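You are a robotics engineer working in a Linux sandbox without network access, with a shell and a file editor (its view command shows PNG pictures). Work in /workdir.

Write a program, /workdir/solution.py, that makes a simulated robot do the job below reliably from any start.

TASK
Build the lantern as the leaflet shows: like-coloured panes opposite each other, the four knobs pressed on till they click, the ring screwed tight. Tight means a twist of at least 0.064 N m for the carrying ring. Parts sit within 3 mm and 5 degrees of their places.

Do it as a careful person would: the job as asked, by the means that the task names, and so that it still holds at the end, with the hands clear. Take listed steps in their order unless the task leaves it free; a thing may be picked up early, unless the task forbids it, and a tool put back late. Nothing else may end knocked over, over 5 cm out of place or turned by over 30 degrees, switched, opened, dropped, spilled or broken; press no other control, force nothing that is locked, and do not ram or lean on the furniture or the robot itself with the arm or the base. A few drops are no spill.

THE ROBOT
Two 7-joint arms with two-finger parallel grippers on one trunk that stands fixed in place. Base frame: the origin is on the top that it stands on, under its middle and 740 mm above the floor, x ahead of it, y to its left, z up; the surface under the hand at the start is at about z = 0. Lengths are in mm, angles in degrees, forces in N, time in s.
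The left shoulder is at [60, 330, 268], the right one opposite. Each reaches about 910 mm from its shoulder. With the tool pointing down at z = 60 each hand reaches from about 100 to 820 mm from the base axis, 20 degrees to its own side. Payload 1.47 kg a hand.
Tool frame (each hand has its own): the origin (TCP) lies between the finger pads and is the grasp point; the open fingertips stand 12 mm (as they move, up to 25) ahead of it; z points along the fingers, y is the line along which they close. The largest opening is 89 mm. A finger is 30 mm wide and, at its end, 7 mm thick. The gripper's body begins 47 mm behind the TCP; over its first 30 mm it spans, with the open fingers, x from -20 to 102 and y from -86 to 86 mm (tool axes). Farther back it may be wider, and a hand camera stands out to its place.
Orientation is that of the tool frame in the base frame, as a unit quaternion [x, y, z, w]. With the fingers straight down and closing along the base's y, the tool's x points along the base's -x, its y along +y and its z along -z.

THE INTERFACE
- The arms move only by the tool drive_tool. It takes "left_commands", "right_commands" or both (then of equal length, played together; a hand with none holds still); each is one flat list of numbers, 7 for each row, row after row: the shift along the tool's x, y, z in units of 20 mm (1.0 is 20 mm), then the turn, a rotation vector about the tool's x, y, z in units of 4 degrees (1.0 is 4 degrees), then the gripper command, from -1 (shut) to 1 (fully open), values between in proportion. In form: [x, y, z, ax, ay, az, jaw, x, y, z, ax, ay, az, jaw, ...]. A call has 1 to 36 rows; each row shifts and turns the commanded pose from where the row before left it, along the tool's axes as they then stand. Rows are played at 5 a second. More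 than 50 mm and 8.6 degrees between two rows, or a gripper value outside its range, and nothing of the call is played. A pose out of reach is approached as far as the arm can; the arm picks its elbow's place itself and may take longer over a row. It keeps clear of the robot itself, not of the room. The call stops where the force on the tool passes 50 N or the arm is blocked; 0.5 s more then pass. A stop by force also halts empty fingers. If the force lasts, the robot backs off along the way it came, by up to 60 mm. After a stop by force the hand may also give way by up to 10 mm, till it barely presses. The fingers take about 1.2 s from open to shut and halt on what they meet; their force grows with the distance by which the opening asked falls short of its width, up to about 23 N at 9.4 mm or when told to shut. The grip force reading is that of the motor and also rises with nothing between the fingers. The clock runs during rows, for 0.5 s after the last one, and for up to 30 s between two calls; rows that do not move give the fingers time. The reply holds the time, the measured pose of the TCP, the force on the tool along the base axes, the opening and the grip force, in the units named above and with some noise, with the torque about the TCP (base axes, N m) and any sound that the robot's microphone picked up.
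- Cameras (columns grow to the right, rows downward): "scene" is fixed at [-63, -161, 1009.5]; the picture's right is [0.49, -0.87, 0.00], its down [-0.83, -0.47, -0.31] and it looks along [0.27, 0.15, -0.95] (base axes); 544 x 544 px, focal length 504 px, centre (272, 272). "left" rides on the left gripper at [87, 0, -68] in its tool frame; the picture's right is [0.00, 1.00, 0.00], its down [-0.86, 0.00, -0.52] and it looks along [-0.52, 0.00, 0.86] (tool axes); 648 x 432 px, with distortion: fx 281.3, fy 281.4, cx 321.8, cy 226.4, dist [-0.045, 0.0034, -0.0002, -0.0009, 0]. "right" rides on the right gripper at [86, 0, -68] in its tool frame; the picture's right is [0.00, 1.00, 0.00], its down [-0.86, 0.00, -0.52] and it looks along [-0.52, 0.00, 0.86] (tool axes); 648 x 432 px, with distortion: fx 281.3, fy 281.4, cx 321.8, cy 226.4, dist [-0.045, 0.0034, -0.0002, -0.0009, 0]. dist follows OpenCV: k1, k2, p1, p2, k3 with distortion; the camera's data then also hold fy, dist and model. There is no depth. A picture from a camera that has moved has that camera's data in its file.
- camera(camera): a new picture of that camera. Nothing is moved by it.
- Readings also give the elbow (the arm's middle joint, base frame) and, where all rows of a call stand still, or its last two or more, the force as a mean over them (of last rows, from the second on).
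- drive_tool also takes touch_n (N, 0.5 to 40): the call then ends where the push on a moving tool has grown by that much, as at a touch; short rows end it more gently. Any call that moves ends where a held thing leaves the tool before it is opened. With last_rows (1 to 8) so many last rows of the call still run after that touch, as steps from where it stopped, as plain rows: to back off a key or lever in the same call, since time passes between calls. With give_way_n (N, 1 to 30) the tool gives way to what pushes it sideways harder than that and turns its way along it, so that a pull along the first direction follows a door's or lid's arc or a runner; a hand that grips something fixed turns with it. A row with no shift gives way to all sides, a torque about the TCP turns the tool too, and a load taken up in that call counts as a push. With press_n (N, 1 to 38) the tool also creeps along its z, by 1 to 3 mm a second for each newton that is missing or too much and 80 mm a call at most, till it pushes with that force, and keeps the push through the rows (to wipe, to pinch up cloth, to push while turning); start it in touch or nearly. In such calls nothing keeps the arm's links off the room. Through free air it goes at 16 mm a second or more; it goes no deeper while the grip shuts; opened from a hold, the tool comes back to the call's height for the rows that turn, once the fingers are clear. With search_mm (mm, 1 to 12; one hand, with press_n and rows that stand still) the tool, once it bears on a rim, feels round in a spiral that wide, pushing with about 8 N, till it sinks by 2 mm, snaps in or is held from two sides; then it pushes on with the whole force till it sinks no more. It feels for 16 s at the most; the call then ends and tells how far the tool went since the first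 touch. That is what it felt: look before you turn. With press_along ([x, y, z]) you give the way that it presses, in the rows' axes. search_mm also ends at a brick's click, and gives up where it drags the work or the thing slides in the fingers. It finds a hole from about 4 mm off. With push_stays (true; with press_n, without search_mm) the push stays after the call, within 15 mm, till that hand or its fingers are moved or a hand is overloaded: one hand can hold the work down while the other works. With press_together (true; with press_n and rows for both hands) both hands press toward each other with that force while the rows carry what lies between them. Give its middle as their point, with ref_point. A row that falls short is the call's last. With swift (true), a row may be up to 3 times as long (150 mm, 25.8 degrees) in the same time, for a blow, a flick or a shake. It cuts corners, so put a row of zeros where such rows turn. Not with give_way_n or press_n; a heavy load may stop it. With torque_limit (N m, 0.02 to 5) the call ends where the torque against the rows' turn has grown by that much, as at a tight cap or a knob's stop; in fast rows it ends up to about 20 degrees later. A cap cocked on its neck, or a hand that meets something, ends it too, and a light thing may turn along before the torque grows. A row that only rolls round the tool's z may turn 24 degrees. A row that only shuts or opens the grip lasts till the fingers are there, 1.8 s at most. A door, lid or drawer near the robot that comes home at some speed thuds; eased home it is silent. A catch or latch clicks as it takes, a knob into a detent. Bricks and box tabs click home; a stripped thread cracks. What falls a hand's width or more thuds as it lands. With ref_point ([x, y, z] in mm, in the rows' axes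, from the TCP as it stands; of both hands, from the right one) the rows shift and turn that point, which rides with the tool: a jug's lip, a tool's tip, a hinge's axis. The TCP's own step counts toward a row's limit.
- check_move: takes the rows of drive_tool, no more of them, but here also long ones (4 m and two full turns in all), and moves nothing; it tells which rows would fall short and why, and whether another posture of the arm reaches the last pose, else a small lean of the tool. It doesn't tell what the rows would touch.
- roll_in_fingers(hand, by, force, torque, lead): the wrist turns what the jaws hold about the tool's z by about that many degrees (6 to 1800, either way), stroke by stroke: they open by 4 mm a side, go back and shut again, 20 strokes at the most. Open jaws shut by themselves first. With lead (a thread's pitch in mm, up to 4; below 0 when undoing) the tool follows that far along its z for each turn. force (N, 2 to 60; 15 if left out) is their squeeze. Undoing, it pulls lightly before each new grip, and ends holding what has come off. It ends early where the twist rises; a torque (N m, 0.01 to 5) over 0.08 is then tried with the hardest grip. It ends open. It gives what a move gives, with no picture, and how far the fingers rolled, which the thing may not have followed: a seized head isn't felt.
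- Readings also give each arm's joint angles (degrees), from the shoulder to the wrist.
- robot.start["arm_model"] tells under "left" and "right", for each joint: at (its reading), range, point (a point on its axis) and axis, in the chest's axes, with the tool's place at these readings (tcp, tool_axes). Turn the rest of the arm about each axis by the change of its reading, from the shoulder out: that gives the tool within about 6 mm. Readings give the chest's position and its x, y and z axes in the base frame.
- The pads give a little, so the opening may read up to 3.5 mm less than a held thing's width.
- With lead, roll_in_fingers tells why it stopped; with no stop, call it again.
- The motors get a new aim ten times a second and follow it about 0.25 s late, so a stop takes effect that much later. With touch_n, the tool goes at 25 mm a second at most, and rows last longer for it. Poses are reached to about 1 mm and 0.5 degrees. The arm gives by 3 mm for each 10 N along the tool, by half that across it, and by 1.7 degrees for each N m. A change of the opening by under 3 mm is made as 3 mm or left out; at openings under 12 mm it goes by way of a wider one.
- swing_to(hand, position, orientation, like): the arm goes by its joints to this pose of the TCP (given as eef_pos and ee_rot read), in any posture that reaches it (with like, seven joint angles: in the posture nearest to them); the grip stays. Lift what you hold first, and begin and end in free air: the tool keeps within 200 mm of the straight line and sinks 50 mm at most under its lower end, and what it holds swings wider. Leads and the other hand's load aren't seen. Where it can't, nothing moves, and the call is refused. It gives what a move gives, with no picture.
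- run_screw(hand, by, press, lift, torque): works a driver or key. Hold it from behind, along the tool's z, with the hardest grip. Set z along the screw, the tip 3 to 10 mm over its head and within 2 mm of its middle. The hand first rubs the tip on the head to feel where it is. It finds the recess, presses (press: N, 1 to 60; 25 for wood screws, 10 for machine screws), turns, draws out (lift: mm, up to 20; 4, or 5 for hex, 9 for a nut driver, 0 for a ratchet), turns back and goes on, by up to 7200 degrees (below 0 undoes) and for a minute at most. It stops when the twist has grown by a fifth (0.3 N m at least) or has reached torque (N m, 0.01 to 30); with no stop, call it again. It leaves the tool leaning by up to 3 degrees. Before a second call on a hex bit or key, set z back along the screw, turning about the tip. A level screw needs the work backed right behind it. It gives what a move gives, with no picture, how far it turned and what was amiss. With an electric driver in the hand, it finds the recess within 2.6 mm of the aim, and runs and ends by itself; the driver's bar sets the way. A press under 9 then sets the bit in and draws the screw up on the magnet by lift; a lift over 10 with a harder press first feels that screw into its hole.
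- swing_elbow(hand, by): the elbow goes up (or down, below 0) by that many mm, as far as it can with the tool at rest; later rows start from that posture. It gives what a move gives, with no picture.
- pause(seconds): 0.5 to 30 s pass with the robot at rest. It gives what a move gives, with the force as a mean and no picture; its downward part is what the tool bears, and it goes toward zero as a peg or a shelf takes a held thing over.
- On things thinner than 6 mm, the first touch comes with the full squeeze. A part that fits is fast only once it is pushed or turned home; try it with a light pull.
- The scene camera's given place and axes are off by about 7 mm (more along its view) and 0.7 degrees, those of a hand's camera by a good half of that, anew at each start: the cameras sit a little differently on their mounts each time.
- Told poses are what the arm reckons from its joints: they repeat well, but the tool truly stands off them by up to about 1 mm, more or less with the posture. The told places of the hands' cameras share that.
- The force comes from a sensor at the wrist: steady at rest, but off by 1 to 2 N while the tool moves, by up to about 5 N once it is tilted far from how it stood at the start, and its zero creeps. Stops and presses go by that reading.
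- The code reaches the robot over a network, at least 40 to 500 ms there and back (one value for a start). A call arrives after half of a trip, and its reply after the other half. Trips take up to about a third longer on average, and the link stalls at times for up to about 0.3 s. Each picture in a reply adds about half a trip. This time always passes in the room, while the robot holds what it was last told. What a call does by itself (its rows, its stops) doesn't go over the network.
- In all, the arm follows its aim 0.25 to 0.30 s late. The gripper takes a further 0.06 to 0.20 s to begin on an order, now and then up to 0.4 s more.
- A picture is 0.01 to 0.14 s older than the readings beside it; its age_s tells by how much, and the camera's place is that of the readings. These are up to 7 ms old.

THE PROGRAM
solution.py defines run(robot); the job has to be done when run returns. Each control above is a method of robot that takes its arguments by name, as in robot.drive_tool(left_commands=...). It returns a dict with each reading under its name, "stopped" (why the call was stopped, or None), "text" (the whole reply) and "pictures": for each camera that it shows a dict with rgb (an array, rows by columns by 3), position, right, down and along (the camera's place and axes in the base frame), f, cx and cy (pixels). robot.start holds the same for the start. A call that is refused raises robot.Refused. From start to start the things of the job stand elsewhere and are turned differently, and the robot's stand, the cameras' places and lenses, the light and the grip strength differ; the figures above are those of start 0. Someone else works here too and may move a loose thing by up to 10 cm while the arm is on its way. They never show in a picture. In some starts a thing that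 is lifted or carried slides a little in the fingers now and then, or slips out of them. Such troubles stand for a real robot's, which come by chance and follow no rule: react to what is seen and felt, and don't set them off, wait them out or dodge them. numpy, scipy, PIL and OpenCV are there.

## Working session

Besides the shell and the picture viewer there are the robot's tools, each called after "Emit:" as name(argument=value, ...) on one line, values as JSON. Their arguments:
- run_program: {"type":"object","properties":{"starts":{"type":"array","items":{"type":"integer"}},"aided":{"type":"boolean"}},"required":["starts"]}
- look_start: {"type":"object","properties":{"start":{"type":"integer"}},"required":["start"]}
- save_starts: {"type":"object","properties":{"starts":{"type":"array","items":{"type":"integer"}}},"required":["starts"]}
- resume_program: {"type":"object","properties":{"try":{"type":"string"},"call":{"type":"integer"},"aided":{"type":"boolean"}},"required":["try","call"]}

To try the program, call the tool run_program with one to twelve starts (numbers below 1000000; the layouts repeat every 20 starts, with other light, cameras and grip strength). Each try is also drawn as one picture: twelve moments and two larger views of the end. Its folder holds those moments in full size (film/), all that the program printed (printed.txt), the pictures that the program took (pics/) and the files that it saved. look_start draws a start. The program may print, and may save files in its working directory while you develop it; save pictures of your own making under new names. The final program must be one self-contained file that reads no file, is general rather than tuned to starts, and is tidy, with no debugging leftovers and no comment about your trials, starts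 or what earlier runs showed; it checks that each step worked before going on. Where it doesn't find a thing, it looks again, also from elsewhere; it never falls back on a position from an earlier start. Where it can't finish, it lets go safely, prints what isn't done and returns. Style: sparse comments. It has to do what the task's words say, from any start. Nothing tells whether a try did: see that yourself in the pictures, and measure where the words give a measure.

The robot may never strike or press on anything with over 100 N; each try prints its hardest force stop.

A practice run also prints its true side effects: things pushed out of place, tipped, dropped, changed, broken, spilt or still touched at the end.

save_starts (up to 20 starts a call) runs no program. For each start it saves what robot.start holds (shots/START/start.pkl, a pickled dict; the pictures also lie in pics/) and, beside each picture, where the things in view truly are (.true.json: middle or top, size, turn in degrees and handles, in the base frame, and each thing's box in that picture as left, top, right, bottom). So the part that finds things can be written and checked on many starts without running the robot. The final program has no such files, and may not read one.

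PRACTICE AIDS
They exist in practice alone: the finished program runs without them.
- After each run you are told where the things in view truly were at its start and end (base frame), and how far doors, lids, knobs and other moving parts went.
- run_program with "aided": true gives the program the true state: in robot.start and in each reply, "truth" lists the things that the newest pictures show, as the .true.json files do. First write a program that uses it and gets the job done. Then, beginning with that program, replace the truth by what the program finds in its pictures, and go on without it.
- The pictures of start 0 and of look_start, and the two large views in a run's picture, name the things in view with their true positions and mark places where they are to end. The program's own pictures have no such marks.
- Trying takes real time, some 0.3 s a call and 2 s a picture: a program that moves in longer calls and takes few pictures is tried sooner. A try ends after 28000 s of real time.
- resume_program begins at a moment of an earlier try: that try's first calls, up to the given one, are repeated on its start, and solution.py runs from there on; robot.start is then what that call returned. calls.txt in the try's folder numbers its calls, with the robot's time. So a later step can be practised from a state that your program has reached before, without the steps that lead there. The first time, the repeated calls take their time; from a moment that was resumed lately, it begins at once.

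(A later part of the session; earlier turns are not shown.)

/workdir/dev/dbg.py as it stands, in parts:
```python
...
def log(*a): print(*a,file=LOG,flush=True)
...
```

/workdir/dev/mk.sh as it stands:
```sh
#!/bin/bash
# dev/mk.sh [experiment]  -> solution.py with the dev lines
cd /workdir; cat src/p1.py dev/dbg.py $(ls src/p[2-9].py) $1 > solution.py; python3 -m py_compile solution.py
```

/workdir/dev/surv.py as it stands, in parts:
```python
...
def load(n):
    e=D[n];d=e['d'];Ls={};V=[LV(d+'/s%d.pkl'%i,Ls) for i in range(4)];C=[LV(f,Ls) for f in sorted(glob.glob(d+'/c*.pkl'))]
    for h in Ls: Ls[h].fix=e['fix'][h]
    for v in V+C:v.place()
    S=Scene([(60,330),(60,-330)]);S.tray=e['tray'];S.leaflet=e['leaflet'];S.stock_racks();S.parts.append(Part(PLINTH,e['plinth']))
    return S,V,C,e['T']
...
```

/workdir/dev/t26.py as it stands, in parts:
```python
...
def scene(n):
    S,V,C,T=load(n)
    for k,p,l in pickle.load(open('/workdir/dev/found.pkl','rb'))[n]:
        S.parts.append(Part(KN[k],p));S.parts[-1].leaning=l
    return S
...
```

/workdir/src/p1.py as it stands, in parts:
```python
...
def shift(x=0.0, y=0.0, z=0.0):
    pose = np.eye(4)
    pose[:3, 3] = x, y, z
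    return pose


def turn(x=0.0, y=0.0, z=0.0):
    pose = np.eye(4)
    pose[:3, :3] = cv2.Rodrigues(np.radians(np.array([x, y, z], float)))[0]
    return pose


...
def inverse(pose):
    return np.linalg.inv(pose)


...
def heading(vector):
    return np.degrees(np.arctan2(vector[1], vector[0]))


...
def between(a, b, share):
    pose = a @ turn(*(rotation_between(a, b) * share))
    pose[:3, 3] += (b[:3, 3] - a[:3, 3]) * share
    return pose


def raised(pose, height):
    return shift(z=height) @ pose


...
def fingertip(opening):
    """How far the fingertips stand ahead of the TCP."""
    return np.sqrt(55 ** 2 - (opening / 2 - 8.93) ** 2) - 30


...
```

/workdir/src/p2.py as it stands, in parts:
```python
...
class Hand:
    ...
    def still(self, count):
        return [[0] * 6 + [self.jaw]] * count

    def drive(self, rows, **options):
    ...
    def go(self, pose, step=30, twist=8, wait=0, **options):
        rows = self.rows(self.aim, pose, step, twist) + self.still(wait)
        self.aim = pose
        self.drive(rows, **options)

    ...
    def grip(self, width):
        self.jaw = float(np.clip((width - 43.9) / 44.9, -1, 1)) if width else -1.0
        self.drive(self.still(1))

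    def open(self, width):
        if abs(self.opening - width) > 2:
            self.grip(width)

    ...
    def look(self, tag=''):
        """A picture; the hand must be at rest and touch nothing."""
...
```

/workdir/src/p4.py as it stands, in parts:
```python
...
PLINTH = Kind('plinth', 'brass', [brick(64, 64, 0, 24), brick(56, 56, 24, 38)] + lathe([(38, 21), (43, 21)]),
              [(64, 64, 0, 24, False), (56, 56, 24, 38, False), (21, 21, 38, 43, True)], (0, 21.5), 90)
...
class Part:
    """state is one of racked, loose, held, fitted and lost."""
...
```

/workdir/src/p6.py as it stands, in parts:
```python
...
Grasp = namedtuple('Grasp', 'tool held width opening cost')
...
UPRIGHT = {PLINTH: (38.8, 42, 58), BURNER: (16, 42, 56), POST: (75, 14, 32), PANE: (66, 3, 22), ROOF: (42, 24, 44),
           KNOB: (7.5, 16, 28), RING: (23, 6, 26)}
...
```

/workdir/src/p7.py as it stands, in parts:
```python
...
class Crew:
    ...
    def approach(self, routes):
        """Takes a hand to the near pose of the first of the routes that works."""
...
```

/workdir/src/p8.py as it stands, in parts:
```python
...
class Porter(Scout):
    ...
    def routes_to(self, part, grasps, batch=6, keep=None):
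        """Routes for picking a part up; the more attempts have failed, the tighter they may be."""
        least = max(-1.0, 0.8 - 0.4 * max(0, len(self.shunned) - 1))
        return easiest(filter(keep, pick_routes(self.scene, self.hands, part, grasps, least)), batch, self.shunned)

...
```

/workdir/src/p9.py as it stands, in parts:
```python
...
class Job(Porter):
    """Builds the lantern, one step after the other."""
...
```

View /workdir/pics/m.png

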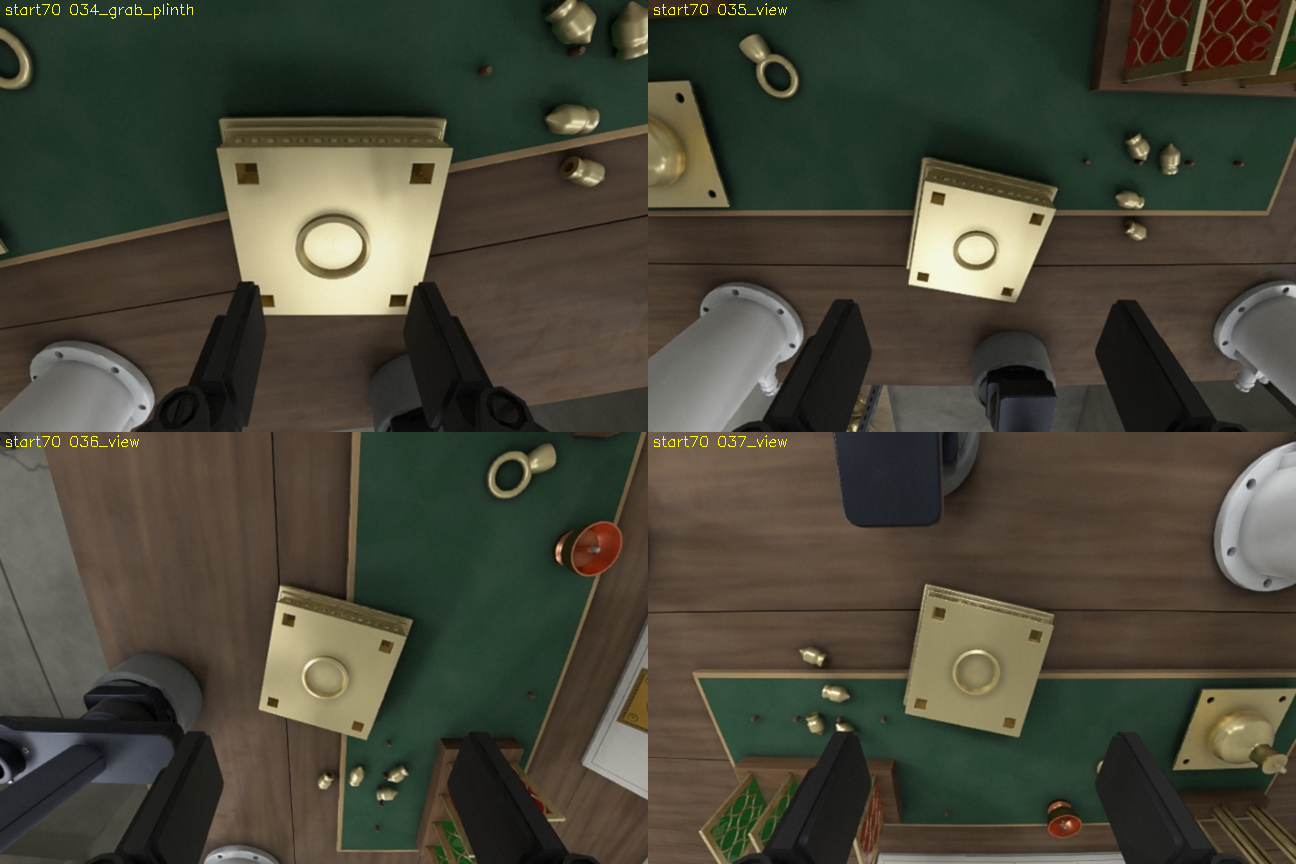

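```bash
cd /workdir; cat > dev/t41.py <<'E'
import pickle,glob
for d in sorted(glob.glob('runs/01[3-8]_*')):
    o={}
    for f in sorted(glob.glob(d+'/*_over_*.pkl'))[:3]+sorted(glob.glob(d+'/*_held_*.pkl'))[:1]:
        r=pickle.load(open(f,'rb'));h=list(r['pictures'])[0];s=r.get('state',r)
        o[f.split('/')[-1][4:-4]+h[0]]=s[h+'_finger_force']
    if o: print(d,o)
E
python3 dev/t41.py; head -c 1500 runs/018_start70/calls.txt; grep -n "2[78][0-9]\.[0-9]" runs/018_start70/calls.txt | cut -c1-250 | head; python3 - <<'E'
import json,glob
for n in range(20):
    f=glob.glob('/workdir/shots/%d/pics/*scene*.true.json'%n)
    T=json.load(open(f[0]));T=T if isinstance(T,list) else T.get('things',T)
    p=[t for t in T if 'plinth' in t['name']]
    tr=[t for t in T if 'tray' in t['name']]
    print(n,[(t['centre'],t['yaw'],t.get('tilt')) for t in p],[(t.get('centre'),t['yaw']) for t in tr])
E
```

```text
runs/013_start41 {'over_burnerr': 27.3, 'over_postl': 27.9, 'held_burnerr': 27.1}
runs/013_start46 {'over_burnerr': 27.5, 'over_postl': 28.5, 'held_burnerr': 27.4}
runs/014_start42 {'over_burnerr': 27.4, 'over_postr': 28.0, 'held_burnerr': 27.0}
runs/014_start47 {'over_burnerr': 27.6, 'over_postl': 28.0, 'held_burnerl': 26.4}
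runs/014_start49 {'over_burnerl': 26.2, 'held_burnerl': 27.8}
runs/014_start51 {'over_burnerl': 27.4, 'over_postl': 28.4, 'held_knobl': 27.0}
runs/014_start54 {'over_burnerl': 25.4, 'held_burnerl': 26.3}
runs/015_start47 {'over_ringl': 28.0, 'held_ringl': 27.7}
runs/016_start47 {'over_ringl': 28.1, 'held_ringl': 27.7}
runs/018_start65 {'over_burnerl': 26.6, 'over_postl': 27.2}
runs/018_start67 {'over_burnerl': 27.6, 'over_postl': 27.7, 'held_knobl': 28.1}
runs/018_start68 {'over_burnerr': 26.8, 'over_postr': 28.0, 'held_knobl': 27.8}
runs/018_start69 {'over_burnerl': 26.7, 'over_postl': 28.2}
1 0.2 s camera
2 2.5 s drive_tool
3 2.8 s camera
4 4.2 s camera
5 6.4 s drive_tool
6 6.8 s camera
7 10.5 s swing_to
8 16.3 s swing_to
9 16.7 s check_move
10 18.6 s drive_tool
11 20.0 s drive_tool
12 20.4 s camera
13 21.1 s check_move
14 23.3 s drive_tool
15 23.7 s camera
16 24.5 s check_move
17 26.6 s drive_tool
18 27.0 s camera
19 27.9 s check_move
20 30.0 s drive_tool
21 30.4 s camera
22 31.2 s check_move
23 33.4 s drive_tool
24 33.8 s camera
25 34.6 s check_move
26 36.7 s drive_tool
27 37.1 s camera
28 38.7 s drive_tool
29 44.4 s swing_to
30 50.8 s swing_to
31 51.2 s check_move
32 53.1 s drive_tool
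33 54.5 s drive_tool
34 54.8 s camera
35 55.7 s check_move
36 57.8 s drive_tool
37 58.2 s camera
38 59.1 s check_move
39 61.2 s drive_tool
40 61.6 s camera
41 62.5 s check_move
42 64.6 s drive_tool
43 65.0 s camera
44 65.8 s check_move
45 67.9 s drive_tool
46 68.3 s camera
47 69.1 s check_move
48 71.2 s drive_tool
49 71.6 s camera
50 76.2 s drive_tool
51 79.9 s swing_to
52 80.3 s check_move
53 81.8 s drive_tool
54 82.2 s camera
55 82.9 s check_move
56 86.4 s drive_tool
57 86.8 s camera
58 87.5 s check_move
59 91.1 s drive_tool
60 91.5 s camera
61 93.0 s drive_tool
62 96.7 s swing_to
63 100.1 s swing_to
64 100.8 s check_move
65 102.8 s drive_tool
66 103.8 s camera
67 106.0 s check_move
68 109.8 s drive_tool
69 110.9 s camera
70 112.2 s check_move
71 116.0 s drive_tool
72 117.1 s camera
73 147.7 s check_move
74 151.9 s drive_tool
75 152.4 s camera
76 154.2 s drive_tool
77 157.2 s 130:130 270.4 s check_move
131:131 273.6 s drive_tool
132:132 275.8 s drive_tool
133:133 276.4 s camera
134:134 278.1 s drive_tool
135:135 279.6 s drive_tool
136:136 282.6 s drive_tool
137:137 285.1 s drive_tool
138:138 286.5 s drive_tool
139:139 287.1 s check_move
0 [([205.0, 35.0, 34.0], -179.0, 0)] []
1 [([226.0, 157.0, 34.0], 46.0, 0)] []
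2 [([189.0, 138.0, 34.0], -116.0, 0)] []
3 [([194.0, -71.0, 31.0], -177.0, 8)] []
4 [([232.0, 163.0, 34.0], 37.0, 0)] []
5 [([238.0, -8.0, 34.0], -89.0, 0)] []
6 [([266.0, 114.0, 34.0], 28.0, 0)] []
7 [([241.0, 86.0, 34.0], 37.0, 0)] []
8 [([221.0, -78.0, 34.0], -55.0, 0)] []
9 [([238.0, 41.0, 34.0], -88.0, 0)] []
10 [([196.0, 47.0, 32.0], -13.0, 8)] []
11 [([253.0, 33.0, 34.0], 12.0, 0)] []
12 [([296.0, 64.0, 34.0], -170.0, 0)] []
13 [([241.0, 97.0, 34.0], 98.0, 0)] []
14 [([168.0, 66.0, 34.0], 113.0, 0)] []
15 [([241.0, -4.0, 34.0], -90.0, 0)] []
16 [([153.0, 186.0, 31.0], 102.0, 7)] []
17 [([182.0, 49.0, 34.0], 57.0, 0)] []
18 [([306.0, 141.0, 34.0], -97.0, 0)] []
19 [([218.0, 174.0, 34.0], 7.0, 0)] []
```

```bash
cd /workdir; cat > dev/e_drag.py <<'E'


def run(robot):
    J = Job(robot)
    t = [t for t in robot.start['truth'] if 'plinth' in t['name']][0]
    c = np.array(t['centre'], float)
    B = int(abs(robot.start['pictures']['scene']['position'][0]) * 1000) % 2
    log('variant', 'B: closes along y' if B else 'A: closes along x', t)
    pose = shift(*c) @ turn(y=-t['tilt']) @ turn(z=t['yaw']) @ shift(z=-21.5 - 0.5 * (t['tilt'] == 0))
    part = J.plinth = Part(PLINTH, pose)
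    J.scene.parts.append(part)
    tip, width, opening = UPRIGHT[PLINTH]
    held = turn(x=180) @ shift(z=-tip - fingertip(width))
    grasps = []
    for yaw in (0, 180):
        tool = pose @ turn(z=-t['yaw'] + yaw + (0 if B else 90)) @ inverse(held)
        grasps.append(Grasp(tool, inverse(tool) @ pose, width, opening, 0))
    route = J.approach(J.routes_to(part, grasps))
    hand = route.hand
    hand.go(route.goal, step=4)
    hand.go(raised(route.goal, -4), step=1, touch_n=3)
    log('touch at', hand.pose[2, 3] - route.goal[2, 3])
    hand.go(raised(hand.pose, 0.8), wait=1)
    hand.grip(0)
    hand.drive(hand.still(2))
    start = hand.aim
    end = shift(*(start[:3, 3] + (70 + 23 * np.sin(np.radians(-t['tilt'])) * -1, 0, 0))) @ turn(z=heading(start[:3, 0])) @ turn(x=180)
    end[2, 3] = 12 + 38.8 + fingertip(42) + 1
    for k in range(1, 11):
        hand.go(between(start, end, k / 10), step=3)
        if k % 3 == 1:
            log([ (x['centre'], x['yaw'], x['tilt']) for x in hand.look().truth if 'plinth' in x['name']]) if 0 else None
    for k in range(3):
        hand.go(hand.aim @ turn(z=-12 if hand.roll > 0 else 12), twist=3)
    log('tool yaw change', heading(hand.pose[:3, 0]) - heading(start[:3, 0]))
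    for k in range(6):
        hand.go(raised(hand.aim, 2), step=1, wait=1)
    hand.go(raised(hand.aim, -12), step=2)
    hand.grip(58)
    hand.go(raised(hand.aim, 60))
    log([(x['centre'], x['yaw'], x['tilt']) for x in hand.look().truth if 'plinth' in x['name']])
E
bash dev/mk.sh dev/e_drag.py; cat dev/lg.sh
```

```text
# dev/lg.sh RUN [all]  : log without the motion lines
if [ -z "$2" ]; then grep -vE '^ +[0-9]+\.[0-9] [lr] \[|^  pic|^ route|ident|redness' runs/$1/log.txt | cut -c1-200; else cut -c1-260 runs/$1/log.txt; fi
```

Emit:
run_program(starts=[70,10,3,23,16,36,51,1], aided=true)

```text
start 70: the program ran to its end; ended at 60 s after 33 calls; force stops 0; side effects: none; picture: runs/019_start70/film.png
truly, at the start (base frame, mm): lantern plinth middle [196.0, 47.0, 32.0], turned -13.0 degrees; copper oil burner middle [355.0, 123.0, 28.0], turned -112.0 degrees; grooved post middle [401.0, 416.0, 78.0], turned -90.0 degrees; red jali pane middle [371.0, -67.0, 63.0], turned 0.0 degrees; grooved post middle [401.0, 366.0, 78.0], turned -90.0 degrees; green jali pane middle [371.0, -167.0, 63.0], turned 0.0 degrees; grooved post middle [401.0, 316.0, 78.0], turned -90.0 degrees; red jali pane middle [371.0, -117.0, 63.0], turned 0.0 degrees; grooved post middle [401.0, 266.0, 78.0], turned -90.0 degrees; green jali pane middle [371.0, -217.0, 63.0], turned 0.0 degrees; domed lantern roof middle [281.0, 346.0, 53.0], turned -90.0 degrees; acorn knob middle [279.0, -98.0, 20.0], turned -39.0 degrees; acorn knob middle [231.0, -98.0, 20.0], turned 178.0 degrees; acorn knob middle [192.0, -123.0, 8.0], turned 61.0 degrees; acorn knob middle [271.0, -130.0, 20.0], turned 115.0 degrees; carrying ring middle [343.0, 217.0, 18.0], turned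 -62.0 degrees
truly, at the end (base frame, mm): lantern plinth middle [258.0, 49.0, 34.0], turned -14.0 degrees; copper oil burner middle [355.0, 123.0, 28.0], turned -112.0 degrees; grooved post middle [401.0, 416.0, 78.0], turned -90.0 degrees; red jali pane middle [371.0, -67.0, 63.0], turned 0.0 degrees; grooved post middle [401.0, 366.0, 78.0], turned -90.0 degrees; green jali pane middle [371.0, -167.0, 63.0], turned 0.0 degrees; grooved post middle [401.0, 316.0, 78.0], turned -90.0 degrees; red jali pane middle [371.0, -117.0, 63.0], turned 0.0 degrees; grooved post middle [401.0, 266.0, 78.0], turned -90.0 degrees; green jali pane middle [371.0, -217.0, 63.0], turned 0.0 degrees; domed lantern roof middle [281.0, 346.0, 53.0], turned -90.0 degrees; acorn knob middle [280.0, -98.0, 20.0], turned -39.0 degrees; acorn knob middle [231.0, -98.0, 20.0], turned 179.0 degrees; acorn knob middle [192.0, -123.0, 8.0], turned 61.0 degrees; acorn knob middle [271.0, -130.0, 20.0], turned 115.0 degrees; carrying ring middle [343.0, 217.0, 18.0], turned -62.0 degrees

start 10: the program ran to its end; ended at 48 s after 33 calls; force stops 0; side effects: none; picture: runs/019_start10/film.png
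truly, at the start (base frame, mm): lantern plinth middle [196.0, 47.0, 32.0], turned -13.0 degrees; copper oil burner middle [355.0, 123.0, 28.0], turned -112.0 degrees; grooved post middle [401.0, 416.0, 78.0], turned -90.0 degrees; red jali pane middle [371.0, -67.0, 63.0], turned 0.0 degrees; grooved post middle [401.0, 366.0, 78.0], turned -90.0 degrees; green jali pane middle [371.0, -167.0, 63.0], turned 0.0 degrees; grooved post middle [401.0, 316.0, 78.0], turned -90.0 degrees; red jali pane middle [371.0, -117.0, 63.0], turned 0.0 degrees; grooved post middle [401.0, 266.0, 78.0], turned -90.0 degrees; green jali pane middle [371.0, -217.0, 63.0], turned 0.0 degrees; domed lantern roof middle [281.0, 346.0, 53.0], turned -90.0 degrees; acorn knob middle [279.0, -98.0, 20.0], turned -39.0 degrees; acorn knob middle [231.0, -98.0, 20.0], turned 179.0 degrees; acorn knob middle [192.0, -123.0, 8.0], turned 61.0 degrees; acorn knob middle [271.0, -130.0, 20.0], turned 115.0 degrees; carrying ring middle [343.0, 217.0, 18.0], turned -62.0 degrees
truly, at the end (base frame, mm): lantern plinth middle [257.0, 49.0, 34.0], turned -15.0 degrees; copper oil burner middle [355.0, 123.0, 28.0], turned -112.0 degrees; grooved post middle [401.0, 416.0, 78.0], turned -90.0 degrees; red jali pane middle [371.0, -67.0, 63.0], turned 0.0 degrees; grooved post middle [401.0, 366.0, 78.0], turned -90.0 degrees; green jali pane middle [371.0, -167.0, 63.0], turned 0.0 degrees; grooved post middle [401.0, 316.0, 78.0], turned -90.0 degrees; red jali pane middle [371.0, -117.0, 63.0], turned 0.0 degrees; grooved post middle [401.0, 266.0, 78.0], turned -90.0 degrees; green jali pane middle [371.0, -217.0, 63.0], turned 0.0 degrees; domed lantern roof middle [281.0, 346.0, 53.0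], turned -90.0 degrees; acorn knob middle [280.0, -98.0, 20.0], turned -39.0 degrees; acorn knob middle [231.0, -98.0, 20.0], turned 179.0 degrees; acorn knob middle [192.0, -123.0, 8.0], turned 61.0 degrees; acorn knob middle [271.0, -130.0, 20.0], turned 115.0 degrees; carrying ring middle [343.0, 217.0, 18.0], turned -62.0 degrees

start 3: the program ran to its end; ended at 48 s after 33 calls; force stops 0; side effects: none; picture: runs/019_start3/film.png
truly, at the start (base frame, mm): lantern plinth middle [194.0, -71.0, 31.0], turned -177.0 degrees; copper oil burner middle [341.0, 179.0, 28.0], turned 150.0 degrees; grooved post middle [401.0, 416.0, 78.0], turned -90.0 degrees; red jali pane middle [371.0, -72.0, 62.0], turned 0.0 degrees; grooved post middle [401.0, 366.0, 78.0], turned -90.0 degrees; green jali pane middle [372.0, -172.0, 62.0], turned 0.0 degrees; grooved post middle [401.0, 316.0, 78.0], turned -90.0 degrees; red jali pane middle [371.0, -122.0, 62.0], turned 0.0 degrees; grooved post middle [401.0, 266.0, 78.0], turned -90.0 degrees; green jali pane middle [372.0, -222.0, 62.0], turned 0.0 degrees; domed lantern roof middle [281.0, 346.0, 53.0], turned -90.0 degrees; acorn knob middle [305.0, -236.0, 20.0], turned -100.0 degrees; acorn knob middle [195.0, 147.0, 8.0], turned 88.0 degrees; acorn knob middle [406.0, -250.0, 20.0], turned -94.0 degrees; acorn knob middle [188.0, 116.0, 8.0], turned 122.0 degrees; carrying ring middle [434.0, 115.0, 18.0], turned 74.0 degrees
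truly, at the end (base frame, mm): lantern plinth middle [250.0, -70.0, 31.0], turned -174.0 degrees; copper oil burner middle [371.0, 189.0, 28.0], turned 155.0 degrees; grooved post middle [408.0, 431.0, 78.0], turned -84.0 degrees; red jali pane middle [426.0, -58.0, 62.0], turned 6.0 degrees; grooved post middle [413.0, 381.0, 78.0], turned -84.0 degrees; green jali pane middle [435.0, -158.0, 62.0], turned 6.0 degrees; grooved post middle [418.0, 331.0, 78.0], turned -84.0 degrees; red jali pane middle [431.0, -108.0, 62.0], turned 6.0 degrees; grooved post middle [423.0, 281.0, 78.0], turned -84.0 degrees; green jali pane middle [440.0, -208.0, 62.0], turned 6.0 degrees; domed lantern roof middle [295.0, 349.0, 53.0], turned -84.0 degrees; acorn knob middle [374.0, -234.0, 20.0], turned -109.0 degrees; acorn knob middle [195.0, 147.0, 8.0], turned 88.0 degrees; acorn knob middle [475.0, -239.0, 20.0], turned -104.0 degrees; acorn knob middle [188.0, 116.0, 8.0], turned 122.0 degrees; carrying ring middle [470.0, 135.0, 18.0], turned 80.0 degrees

start 23: the program ran to its end; ended at 58 s after 33 calls; force stops 0; side effects: none; picture: runs/019_start23/film.png
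truly, at the start (base frame, mm): lantern plinth middle [194.0, -71.0, 31.0], turned -177.0 degrees; copper oil burner middle [341.0, 179.0, 28.0], turned 150.0 degrees; grooved post middle [401.0, 416.0, 78.0], turned -90.0 degrees; red jali pane middle [371.0, -72.0, 62.0], turned 0.0 degrees; grooved post middle [401.0, 366.0, 78.0], turned -90.0 degrees; green jali pane middle [372.0, -172.0, 62.0], turned 0.0 degrees; grooved post middle [401.0, 316.0, 78.0], turned -90.0 degrees; red jali pane middle [371.0, -122.0, 62.0], turned 0.0 degrees; grooved post middle [401.0, 266.0, 78.0], turned -90.0 degrees; green jali pane middle [372.0, -222.0, 62.0], turned 0.0 degrees; domed lantern roof middle [281.0, 346.0, 53.0], turned -90.0 degrees; acorn knob middle [305.0, -236.0, 20.0], turned -100.0 degrees; acorn knob middle [195.0, 147.0, 8.0], turned 88.0 degrees; acorn knob middle [406.0, -250.0, 20.0], turned -94.0 degrees; acorn knob middle [188.0, 116.0, 8.0], turned 122.0 degrees; carrying ring middle [434.0, 115.0, 18.0], turned 74.0 degrees
truly, at the end (base frame, mm): lantern plinth middle [249.0, -68.0, 31.0], turned -175.0 degrees; copper oil burner middle [371.0, 190.0, 28.0], turned 155.0 degrees; grooved post middle [407.0, 432.0, 78.0], turned -84.0 degrees; red jali pane middle [426.0, -57.0, 62.0], turned 6.0 degrees; grooved post middle [412.0, 382.0, 78.0], turned -84.0 degrees; green jali pane middle [436.0, -157.0, 62.0], turned 6.0 degrees; grooved post middle [417.0, 332.0, 78.0], turned -84.0 degrees; red jali pane middle [431.0, -107.0, 62.0], turned 6.0 degrees; grooved post middle [422.0, 283.0, 78.0], turned -84.0 degrees; green jali pane middle [441.0, -206.0, 62.0], turned 6.0 degrees; domed lantern roof middle [295.0, 350.0, 53.0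], turned -84.0 degrees; acorn knob middle [374.0, -229.0, 20.0], turned -114.0 degrees; acorn knob middle [195.0, 147.0, 8.0], turned 88.0 degrees; acorn knob middle [475.0, -235.0, 20.0], turned -107.0 degrees; acorn knob middle [188.0, 116.0, 8.0], turned 122.0 degrees; carrying ring middle [470.0, 136.0, 18.0], turned 80.0 degrees

start 16: the program ran to its end; ended at 55 s after 33 calls; force stops 0; side effects: none; picture: runs/019_start16/film.png
truly, at the start (base frame, mm): lantern plinth middle [153.0, 186.0, 31.0], turned 102.0 degrees; copper oil burner middle [282.0, 244.0, 28.0], turned 118.0 degrees; grooved post middle [356.0, 413.0, 78.0], turned -88.0 degrees; red jali pane middle [343.0, -71.0, 63.0], turned 2.0 degrees; grooved post middle [358.0, 363.0, 78.0], turned -88.0 degrees; green jali pane middle [347.0, -171.0, 63.0], turned 2.0 degrees; grooved post middle [359.0, 313.0, 78.0], turned -88.0 degrees; red jali pane middle [345.0, -121.0, 63.0], turned 2.0 degrees; grooved post middle [361.0, 263.0, 78.0], turned -88.0 degrees; green jali pane middle [349.0, -221.0, 63.0], turned 2.0 degrees; domed lantern roof middle [238.0, 338.0, 53.0], turned -88.0 degrees; acorn knob middle [226.0, -298.0, 8.0], turned -39.0 degrees; carrying ring middle [338.0, 59.0, 18.0], turned 146.0 degrees; jali lantern leaflet middle [558.0, 43.0, 133.0], turned -93.0 degrees; lantern set board middle [297.0, 90.0, 16.0], turned -88.0 degrees
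truly, at the end (base frame, mm): lantern plinth middle [218.0, 187.0, 34.0], turned 141.0 degrees; copper oil burner middle [284.0, 244.0, 28.0], turned 118.0 degrees; grooved post middle [356.0, 413.0, 78.0], turned -88.0 degrees; red jali pane middle [344.0, -71.0, 63.0], turned 2.0 degrees; grooved post middle [358.0, 363.0, 78.0], turned -88.0 degrees; green jali pane middle [347.0, -171.0, 63.0], turned 2.0 degrees; grooved post middle [360.0, 313.0, 78.0], turned -88.0 degrees; red jali pane middle [345.0, -121.0, 63.0], turned 2.0 degrees; grooved post middle [361.0, 263.0, 78.0], turned -88.0 degrees; green jali pane middle [349.0, -221.0, 63.0], turned 2.0 degrees; domed lantern roof middle [239.0, 338.0, 53.0], turned -88.0 degrees; acorn knob middle [163.0, 41.0, 8.0], turned -129.0 degrees; carrying ring middle [338.0, 59.0, 18.0], turned 146.0 degrees; lantern set board middle [298.0, 90.0, 16.0], turned -88.0 degrees; jali lantern leaflet middle [558.0, 43.0, 133.0], turned -93.0 degrees

start 36: the program ran to its end; ended at 55 s after 33 calls; force stops 0; side effects: none; picture: runs/019_start36/film.png
truly, at the start (base frame, mm): lantern plinth middle [153.0, 186.0, 31.0], turned 102.0 degrees; copper oil burner middle [282.0, 244.0, 28.0], turned 118.0 degrees; grooved post middle [356.0, 413.0, 78.0], turned -88.0 degrees; red jali pane middle [343.0, -71.0, 63.0], turned 2.0 degrees; grooved post middle [358.0, 363.0, 78.0], turned -88.0 degrees; green jali pane middle [347.0, -171.0, 63.0], turned 2.0 degrees; grooved post middle [360.0, 313.0, 78.0], turned -88.0 degrees; red jali pane middle [345.0, -121.0, 63.0], turned 2.0 degrees; grooved post middle [361.0, 263.0, 78.0], turned -88.0 degrees; green jali pane middle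 [349.0, -221.0, 63.0], turned 2.0 degrees; domed lantern roof middle [239.0, 338.0, 53.0], turned -88.0 degrees; acorn knob middle [226.0, -298.0, 8.0], turned -39.0 degrees; acorn knob middle [164.0, -240.0, 8.0], turned 25.0 degrees; acorn knob middle [163.0, 41.0, 8.0], turned -129.0 degrees; acorn knob middle [168.0, -51.0, 8.0], turned 130.0 degrees; carrying ring middle [338.0, 59.0, 18.0], turned 146.0 degrees
truly, at the end (base frame, mm): lantern plinth middle [218.0, 187.0, 34.0], turned 141.0 degrees; copper oil burner middle [284.0, 244.0, 28.0], turned 118.0 degrees; grooved post middle [356.0, 413.0, 78.0], turned -88.0 degrees; red jali pane middle [344.0, -71.0, 63.0], turned 2.0 degrees; grooved post middle [358.0, 363.0, 78.0], turned -88.0 degrees; green jali pane middle [347.0, -171.0, 63.0], turned 2.0 degrees; grooved post middle [360.0, 313.0, 78.0], turned -88.0 degrees; red jali pane middle [345.0, -121.0, 63.0], turned 2.0 degrees; grooved post middle [362.0, 263.0, 78.0], turned -88.0 degrees; green jali pane middle [349.0, -221.0, 63.0], turned 2.0 degrees; domed lantern roof middle [239.0, 338.0, 53.0], turned -88.0 degrees; acorn knob middle [226.0, -298.0, 8.0], turned -39.0 degrees; acorn knob middle [164.0, -240.0, 8.0], turned 25.0 degrees; acorn knob middle [163.0, 41.0, 8.0], turned -129.0 degrees; acorn knob middle [168.0, -51.0, 8.0], turned 130.0 degrees; carrying ring middle [338.0, 59.0, 18.0], turned 146.0 degrees

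start 51: the program ran to its end; ended at 57 s after 33 calls; force stops 0; side effects: none; picture: runs/019_start51/film.png
truly, at the start (base frame, mm): lantern plinth middle [253.0, 33.0, 34.0], turned 12.0 degrees; copper oil burner middle [323.0, 154.0, 28.0], turned 146.0 degrees; grooved post middle [401.0, 416.0, 78.0], turned -90.0 degrees; red jali pane middle [371.0, -67.0, 63.0], turned 0.0 degrees; grooved post middle [401.0, 366.0, 78.0], turned -90.0 degrees; green jali pane middle [371.0, -167.0, 63.0], turned 0.0 degrees; grooved post middle [401.0, 316.0, 78.0], turned -90.0 degrees; red jali pane middle [371.0, -117.0, 63.0], turned 0.0 degrees; grooved post middle [401.0, 266.0, 78.0], turned -90.0 degrees; green jali pane middle [371.0, -217.0, 63.0], turned 0.0 degrees; domed lantern roof middle [281.0, 346.0, 53.0], turned -90.0 degrees; acorn knob middle [215.0, -159.0, 20.0], turned 162.0 degrees; acorn knob middle [309.0, -274.0, 11.0], turned -59.0 degrees; acorn knob middle [196.0, -233.0, 8.0], turned 158.0 degrees; acorn knob middle [439.0, -284.0, 8.0], turned 64.0 degrees; carrying ring middle [404.0, -26.0, 18.0], turned -109.0 degrees
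truly, at the end (base frame, mm): lantern plinth middle [320.0, 36.0, 34.0], turned 45.0 degrees; copper oil burner middle [323.0, 154.0, 28.0], turned 146.0 degrees; grooved post middle [401.0, 416.0, 78.0], turned -90.0 degrees; red jali pane middle [371.0, -67.0, 63.0], turned 0.0 degrees; grooved post middle [401.0, 366.0, 78.0], turned -90.0 degrees; green jali pane middle [371.0, -167.0, 63.0], turned 0.0 degrees; grooved post middle [401.0, 316.0, 78.0], turned -90.0 degrees; red jali pane middle [371.0, -117.0, 63.0], turned 0.0 degrees; grooved post middle [401.0, 266.0, 78.0], turned -90.0 degrees; green jali pane middle [371.0, -217.0, 63.0], turned 0.0 degrees; domed lantern roof middle [281.0, 346.0, 53.0], turned -90.0 degrees; acorn knob middle [216.0, -159.0, 20.0], turned 162.0 degrees; acorn knob middle [310.0, -275.0, 11.0], turned -47.0 degrees; acorn knob middle [196.0, -233.0, 8.0], turned 158.0 degrees; acorn knob middle [439.0, -284.0, 8.0], turned 64.0 degrees; carrying ring middle [412.0, -29.0, 18.0], turned -114.0 degrees

start 1: the program ran to its end; ended at 47 s after 33 calls; force stops 0; side effects: none; picture: runs/019_start1/film.png
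truly, at the start (base frame, mm): lantern plinth middle [226.0, 157.0, 34.0], turned 46.0 degrees; copper oil burner middle [398.0, 159.0, 28.0], turned -170.0 degrees; grooved post middle [393.0, 470.0, 78.0], turned -89.0 degrees; red jali pane middle [372.0, -14.0, 63.0], turned 1.0 degrees; grooved post middle [394.0, 420.0, 78.0], turned -89.0 degrees; green jali pane middle [374.0, -114.0, 63.0], turned 1.0 degrees; grooved post middle [395.0, 370.0, 78.0], turned -89.0 degrees; red jali pane middle [373.0, -64.0, 63.0], turned 1.0 degrees; grooved post middle [396.0, 320.0, 78.0], turned -89.0 degrees; green jali pane middle [375.0, -164.0, 63.0], turned 1.0 degrees; domed lantern roof middle [274.0, 398.0, 53.0], turned -89.0 degrees; acorn knob middle [285.0, -111.0, 20.0], turned 146.0 degrees; acorn knob middle [249.0, -13.0, 20.0], turned 153.0 degrees; acorn knob middle [303.0, 14.0, 20.0], turned -160.0 degrees; acorn knob middle [298.0, -226.0, 8.0], turned -47.0 degrees; carrying ring middle [339.0, 303.0, 18.0], turned -147.0 degrees
truly, at the end (base frame, mm): lantern plinth middle [294.0, 156.0, 34.0], turned 13.0 degrees; copper oil burner middle [399.0, 159.0, 28.0], turned -169.0 degrees; grooved post middle [393.0, 470.0, 78.0], turned -89.0 degrees; red jali pane middle [373.0, -14.0, 63.0], turned 1.0 degrees; grooved post middle [394.0, 420.0, 78.0], turned -89.0 degrees; green jali pane middle [375.0, -114.0, 63.0], turned 1.0 degrees; grooved post middle [395.0, 370.0, 78.0], turned -89.0 degrees; red jali pane middle [374.0, -64.0, 63.0], turned 1.0 degrees; grooved post middle [396.0, 320.0, 78.0], turned -89.0 degrees; green jali pane middle [376.0, -164.0, 63.0], turned 1.0 degrees; domed lantern roof middle [274.0, 398.0, 53.0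], turned -89.0 degrees; acorn knob middle [285.0, -111.0, 20.0], turned 146.0 degrees; acorn knob middle [249.0, -13.0, 20.0], turned 153.0 degrees; acorn knob middle [303.0, 14.0, 20.0], turned -160.0 degrees; carrying ring middle [339.0, 303.0, 18.0], turned -147.0 degrees; lantern set board middle [329.0, 149.0, 16.0], turned -89.0 degrees
```

```bash
cd /workdir; for s in 70 10 16 36 51 1; do echo == $s; grep -v route runs/019_start$s/log.txt | cut -c1-125 | sed 's/e \[[^]]*\] //' | awk 'NR==1{print substr($0,1,26);next} NR>5' | awk 'NR==1||/touch at|yaw/||NR%2==0' ; done
```

```text
== 70
variant A: closes along x 
   14.8 r [191.   46.7  72.5] F [ 0.1  0.  -0.1] Tz 0.01 op 58.0 
touch at -2.56063729713901
   19.6 r [190.7  47.3  72.5] F [-0.4 -2.2  5.7] Tz 0.13 op 40.8 
   22.5 r [194.4  48.4  72.9] F [-7.3 -1.1  5. ] Tz -0.01 op 40.4 
   25.8 r [209.7  48.2  74.9] F [-7.2 -1.2  7.5] Tz -0.12 op 40.4 
   29.0 r [225.9  49.7  78. ] F [-5.3  0.4  9.2] Tz -0.07 op 10.4 
   32.3 r [237.8  49.8  80. ] F [ 0.   0.3 -0.1] Tz 0.0 op 0.0  stopped in row 3 (right hand): the held th
   35.8 r [254.   49.1  76.5] F [-5.4  2.3  4.4] Tz -0.07 op 0.0 
   39.3 r [260.7  48.7  77.8] F [-6.4 -0.2  6.8] Tz 0.09 op 0.0 
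   43.2 r [260.7  48.3  77.3] F [-6.   0.1  5.3] Tz 0.04 op 0.0 
tool yaw change -35.66833982901103
   44.7 r [261.   47.7  77.4] F [-4.9  0.4  2.2] Tz 0.04 op 0.0 
   47.8 r [264.   47.4  81. ] F [ 0.1  0.2 -0.1] Tz 0.0 op 0.0 
   50.9 r [263.5  46.9  85.1] F [-0.1  0.3  0. ] Tz -0.01 op 0.0 
   54.6 r [264.   47.3  79.7] F [-2.2 -3.9  8.8] Tz -0.03 op 0.0 
   59.0 r [263.7  47.6 136.2] F [-0.1  0.1  0.3] Tz -0.01 op 58.0 
[([258.0, 49.0, 34.0], -14.0, 0)]
== 10
variant A: closes along x 
   13.0 r [190.8  46.9  73.1] F [ 0.   0.3 -0.1] Tz -0.01 op 58.1 
touch at -3.1606372971390044
   17.3 r [190.   47.2  71.7] F [-3.3 -1.9  3.3] Tz 0.12 op 40.9 
   19.5 r [194.8  48.2  72.4] F [-7.3  0.1  3.6] Tz -0.09 op 40.3 
   21.9 r [208.8  48.1  73.9] F [-8.6  0.2  5.7] Tz -0.06 op 40.3 
   24.8 r [224.8  48.8  77.3] F [-7.2 -0.9  9.7] Tz -0.01 op 9.9 
   27.9 r [239.8  50.1  79. ] F [-5.   0.3 11.2] Tz 0.07 op 0.0 
   30.3 r [253.1  48.7  76.6] F [-6.1  1.9  4.3] Tz -0.03 op 0.0 
   32.9 r [259.9  48.6  77.7] F [-7.6 -1.9  8. ] Tz 0.1 op 0.0 
   35.9 r [259.4  48.5  77.7] F [-7.6  0.3  5.7] Tz 0.07 op 0.0 
tool yaw change -35.13658958098183
   37.0 r [260.5  47.2  78. ] F [-5.6  0.5  2.6] Tz 0.06 op 0.0 
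   39.4 r [263.   47.1  81.3] F [ 0.1  0.  -0.2] Tz 0.0 op 0.0 
   41.8 r [262.9  47.   85.5] F [ 0.2 -0.2 -0.2] Tz 0.0 op 0.0 
   44.8 r [263.5  47.8  79. ] F [-1.9 -3.9  8.9] Tz -0.02 op 0.0 
   48.0 r [263.2  47.3 135.5] F [ 0.2 -0.3 -0.1] Tz 0.0 op 58.4 
[([257.0, 49.0, 34.0], -15.0, 0)]
== 16
variant A: closes along x 
   15.2 l [147.2 186.1  71.9] F [-0.1 -0.5  0.4] Tz 0.02 op 58.0  head pan, tilt: [10.4, 63.7]
touch at -2.9539458639264495
   19.8 l [147.9 185.8  71.2] F [3.5 1.3 6.2] Tz -0.09 op 40.9  head pan, tilt: [10.4, 63.7]
   22.5 l [151.6 185.8  71.9] F [-11.3  -0.6   7.4] Tz 0.0 op 40.9  head pan, tilt: [10.4, 63.7]
   25.4 l [166.2 185.4  73.6] F [-8.6 -0.3  7.5] Tz -0.07 op 40.5  head pan, tilt: [10.4, 63.7]
   28.2 l [181.  185.5  74.4] F [-8.9  0.2  8.1] Tz 0.04 op 40.5  head pan, tilt: [10.4, 63.7]
   31.1 l [196.4 185.9  74.6] F [-5.1 -0.6  4.1] Tz 0.08 op 40.5  head pan, tilt: [10.4, 63.7]
   33.9 l [210.7 186.1  74.5] F [-4.7  0.6  0.6] Tz -0.22 op 40.5  head pan, tilt: [10.4, 63.7]
   37.4 l [219.1 185.6  74.6] F [-0.3  0.1 -3. ] Tz -0.24 op 40.5  head pan, tilt: [10.4, 63.7]
   40.8 l [219.1 186.3  74.8] F [ 1.   1.1 -2.2] Tz -0.24 op 40.9  head pan, tilt: [10.4, 63.7]
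tool yaw change 35.4808551307654
   42.3 l [219.  186.3  74.9] F [ 0.8 -0.7 -7.4] Tz -0.06 op 40.9  head pan, tilt: [10.4, 63.7]
   45.1 l [218.9 186.   77.4] F [ -0.5  -0.1 -12.9] Tz 0.0 op 40.5  head pan, tilt: [10.4, 63.7]
   48.0 l [219.2 186.3  81.5] F [ -0.3   0.  -12.8] Tz 0.01 op 40.5  head pan, tilt: [10.4, 63.7]
   51.4 l [218.9 186.4  75.6] F [ -0.8  -0.2 -12.4] Tz 0.01 op 40.5  head pan, tilt: [10.4, 63.7]
   54.1 l [219.4 186.1 134.9] F [-0.5  0.2  0.2] Tz 0.01 op 58.3  head pan, tilt: [10.4, 63.7]
[([218.0, 187.0, 34.0], 141.0, 0)]
== 36
variant A: closes along x 
   14.9 l [147.3 185.8  71.6] F [ 0.1  0.1 -0.2] Tz 0.0 op 58.0 
touch at -3.053945863926458
   19.9 l [147.1 185.4  71.3] F [ 0.3 -1.2  2.8] Tz -0.03 op 40.7 
   22.6 l [151.4 185.1  71.9] F [-8.9 -0.6  5. ] Tz 0.02 op 40.7 
   25.5 l [165.4 185.5  73.5] F [-8.1 -0.5  8.3] Tz 0.13 op 40.3 
   28.4 l [179.5 186.1  74.3] F [-9.2 -0.6  8.2] Tz 0.03 op 40.3 
   31.2 l [195.4 185.9  74.7] F [-5.7 -1.2  4.7] Tz -0.11 op 40.3 
   34.1 l [210.4 186.1  74.6] F [-4.5 -1.   0.7] Tz 0.11 op 40.3 
   37.2 l [218.4 186.4  75. ] F [-0.9  0.5 -2.5] Tz -0.38 op 40.3 
   40.7 l [218.3 186.   75.1] F [-0.3  0.6  1.2] Tz -0.45 op 40.7 
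tool yaw change 35.50208584299145
   42.1 l [218.2 186.1  75.2] F [ 0.2 -0.4 -6. ] Tz -0.17 op 40.7 
   45.0 l [218.  185.8  77.8] F [ -0.3   0.  -13. ] Tz 0.0 op 40.3 
   47.9 l [218.8 186.4  81.4] F [  0.2  -0.4 -12.7] Tz 0.0 op 40.3 
   51.3 l [218.5 186.7  76.3] F [  0.2  -0.1 -13. ] Tz 0.0 op 40.3 
   54.0 l [219.2 185.6 135.8] F [ 0.2 -0.1 -0.3] Tz 0.0 op 58.3 
[([218.0, 187.0, 34.0], 141.0, 0)]
== 51
variant A: closes along x 
   13.8 l [253.3  33.   74.7] F [-0.1  0.4  0.2] Tz 0.0 op 58.0 
touch at -3.259249901578002
   19.1 l [252.7  32.4  74.1] F [-3.3  1.4  3.5] Tz 0.01 op 40.7 
   21.9 l [258.6  32.5  74. ] F [-4.9  0.7  4.1] Tz -0.03 op 40.7 
   25.0 l [271.5  32.4  73.9] F [-7.6 -0.3  4.7] Tz -0.08 op 40.5 
   28.0 l [285.   32.5  74.2] F [-6.5  0.3  2.8] Tz -0.1 op 40.5 
   31.0 l [299.4  32.9  74.2] F [-5.7 -0.6  0.2] Tz 0.0 op 40.5 
   34.0 l [313.6  32.8  74.4] F [-5.6 -0.3 -0.8] Tz -0.04 op 40.5 
   37.4 l [322.3  32.8  74.7] F [ 0.6 -0.5 -3.7] Tz -0.3 op 40.5 
   41.2 l [321.7  31.9  75. ] F [-2.6  0.  -0.2] Tz -0.48 op 41.6 
tool yaw change 35.23735436652805
   42.8 l [322.1  32.9  75.4] F [-1.6 -2.1 -4.6] Tz -0.01 op 41.6 
   45.8 l [321.6  33.1  77.4] F [ -0.7   0.4 -12.9] Tz 0.0 op 41.2 
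   48.9 l [322.5  32.3  85.7] F [-0.4  0.  -0.2] Tz -0.01 op 6.0  stopped in row 3 (left hand): the held t
   52.5 l [322.7  32.4  78.9] F [-3.   3.5  7.7] Tz 0.0 op 0.0 
   56.2 l [322.2  33.2 136.2] F [-0.3 -0.1  0. ] Tz 0.01 op 58.8 
[([320.0, 36.0, 34.0], 45.0, 0)]
== 1
variant A: closes along x 
   12.3 r [226.2 157.2  74.8] F [ 0.1 -0.1  0. ] Tz 0.0 op 58.0 
touch at -2.8592499015780106
   16.9 r [226.  157.7  74.1] F [1.  1.1 2.2] Tz -0.03 op 40.8 
   19.1 r [229.  158.3  74.1] F [-4.8 -0.4  3. ] Tz -0.05 op 40.4 
   21.5 r [242.3 157.9  74.3] F [-5.9 -1.8  4.3] Tz -0.06 op 40.4 
   23.9 r [256.  157.6  74.2] F [-5.1  0.3  1.1] Tz 0.03 op 40.4 
   26.3 r [269.8 157.4  74.5] F [-6.   0.5  1.6] Tz -0.15 op 40.4 
   28.8 r [283.7 157.7  74.3] F [-5.5  0.3  1.1] Tz -0.09 op 40.4 
   31.6 r [295.3 156.9  75.1] F [-0.1 -1.3  0.1] Tz 0.27 op 40.8 
   34.8 r [295.2 156.7  75.4] F [-0.3 -0.6  0. ] Tz 0.4 op 41.2 
tool yaw change -35.135968407617085
   36.0 r [295.  156.4  75.5] F [ 0.2  1.  -5. ] Tz 0.26 op 41.2 
   38.1 r [295.3 158.1  82.5] F [ 0.  -0.1 -0.3] Tz 0.0 op 0.0  stopped in row 3 (right hand): the held th
   40.5 r [295.5 158.1  85.9] F [-0.1 -0.1 -0.3] Tz 0.0 op 0.0 
   43.5 r [295.5 158.1  78.4] F [-1.3 -1.7  3.4] Tz 0.0 op 0.0 
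   46.5 r [294.6 157.6 136.5] F [ 0.   0.  -0.4] Tz 0.0 op 58.0 
[([294.0, 156.0, 34.0], 13.0, 0)]
```

```bash
cd /workdir; cat > dev/e_lift.py <<'E'


def run(robot):
    J = Job(robot)
    t = [t for t in robot.start['truth'] if 'plinth' in t['name']][0]
    part = J.plinth = Part(PLINTH, np.eye(4))
    J.scene.parts.append(part)
    tip, width, opening = UPRIGHT[PLINTH]
    held = turn(x=180) @ shift(z=-tip - fingertip(width))
    for rel, deeper in ((15, 0), (105, 0), (45, 0.8), (75, 0.8), (165, 1.5), (0, 0.8)):
        c = np.array(t['centre'], float)
        square = (t['yaw'] + 45) % 90 - 45
        pose = shift(*c) @ turn(y=-t['tilt']) @ turn(z=square) @ shift(z=-21.5 - 0.5 * (t['tilt'] == 0))
        part.pose = pose
        grasps = []
        for yaw in (0, 180):
            tool = pose @ turn(z=rel + yaw) @ inverse(held)
            grasps.append(Grasp(tool, inverse(tool) @ pose, width, 50, 0))
        route = J.approach(J.routes_to(part, grasps))
        hand = route.hand
        hand.go(raised(route.goal, 10))
        hand.go(raised(route.goal, -5), step=1.5, touch_n=2)
        at = hand.pose[2, 3] - route.goal[2, 3]
        hand.go(raised(route.goal, at + 2.4 - deeper), wait=1)
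        hand.grip(0)
        hand.drive(hand.still(1))
        start, op, f0 = hand.aim, hand.opening, hand.force[2]
        out = []
        for k in range(9):
            if k < 5:
                hand.go(raised(hand.aim, 4), step=2)
            else:
                hand.drive(hand.still(10))
            out.append('%.0f/%.1f' % (hand.force[2], hand.opening))
            if hand.opening < 35:
                break
        log('RES rel', rel, 'deeper', deeper, 'tilt', t['tilt'], 'touch %.1f op %.1f F0 %.1f' % (at, op, f0), 'HELD' if hand.opening > 35 else 'SLIP', *out)
        if hand.opening > 35:
            hand.go(start, step=3)
        hand.grip(58)
        hand.go(raised(start, 60))
        hand.way_out = [route.top]
        t = [x for x in hand.look().truth if 'plinth' in x['name']][0]
E
bash dev/mk.sh dev/e_lift.py
```

```text
(no output)
```

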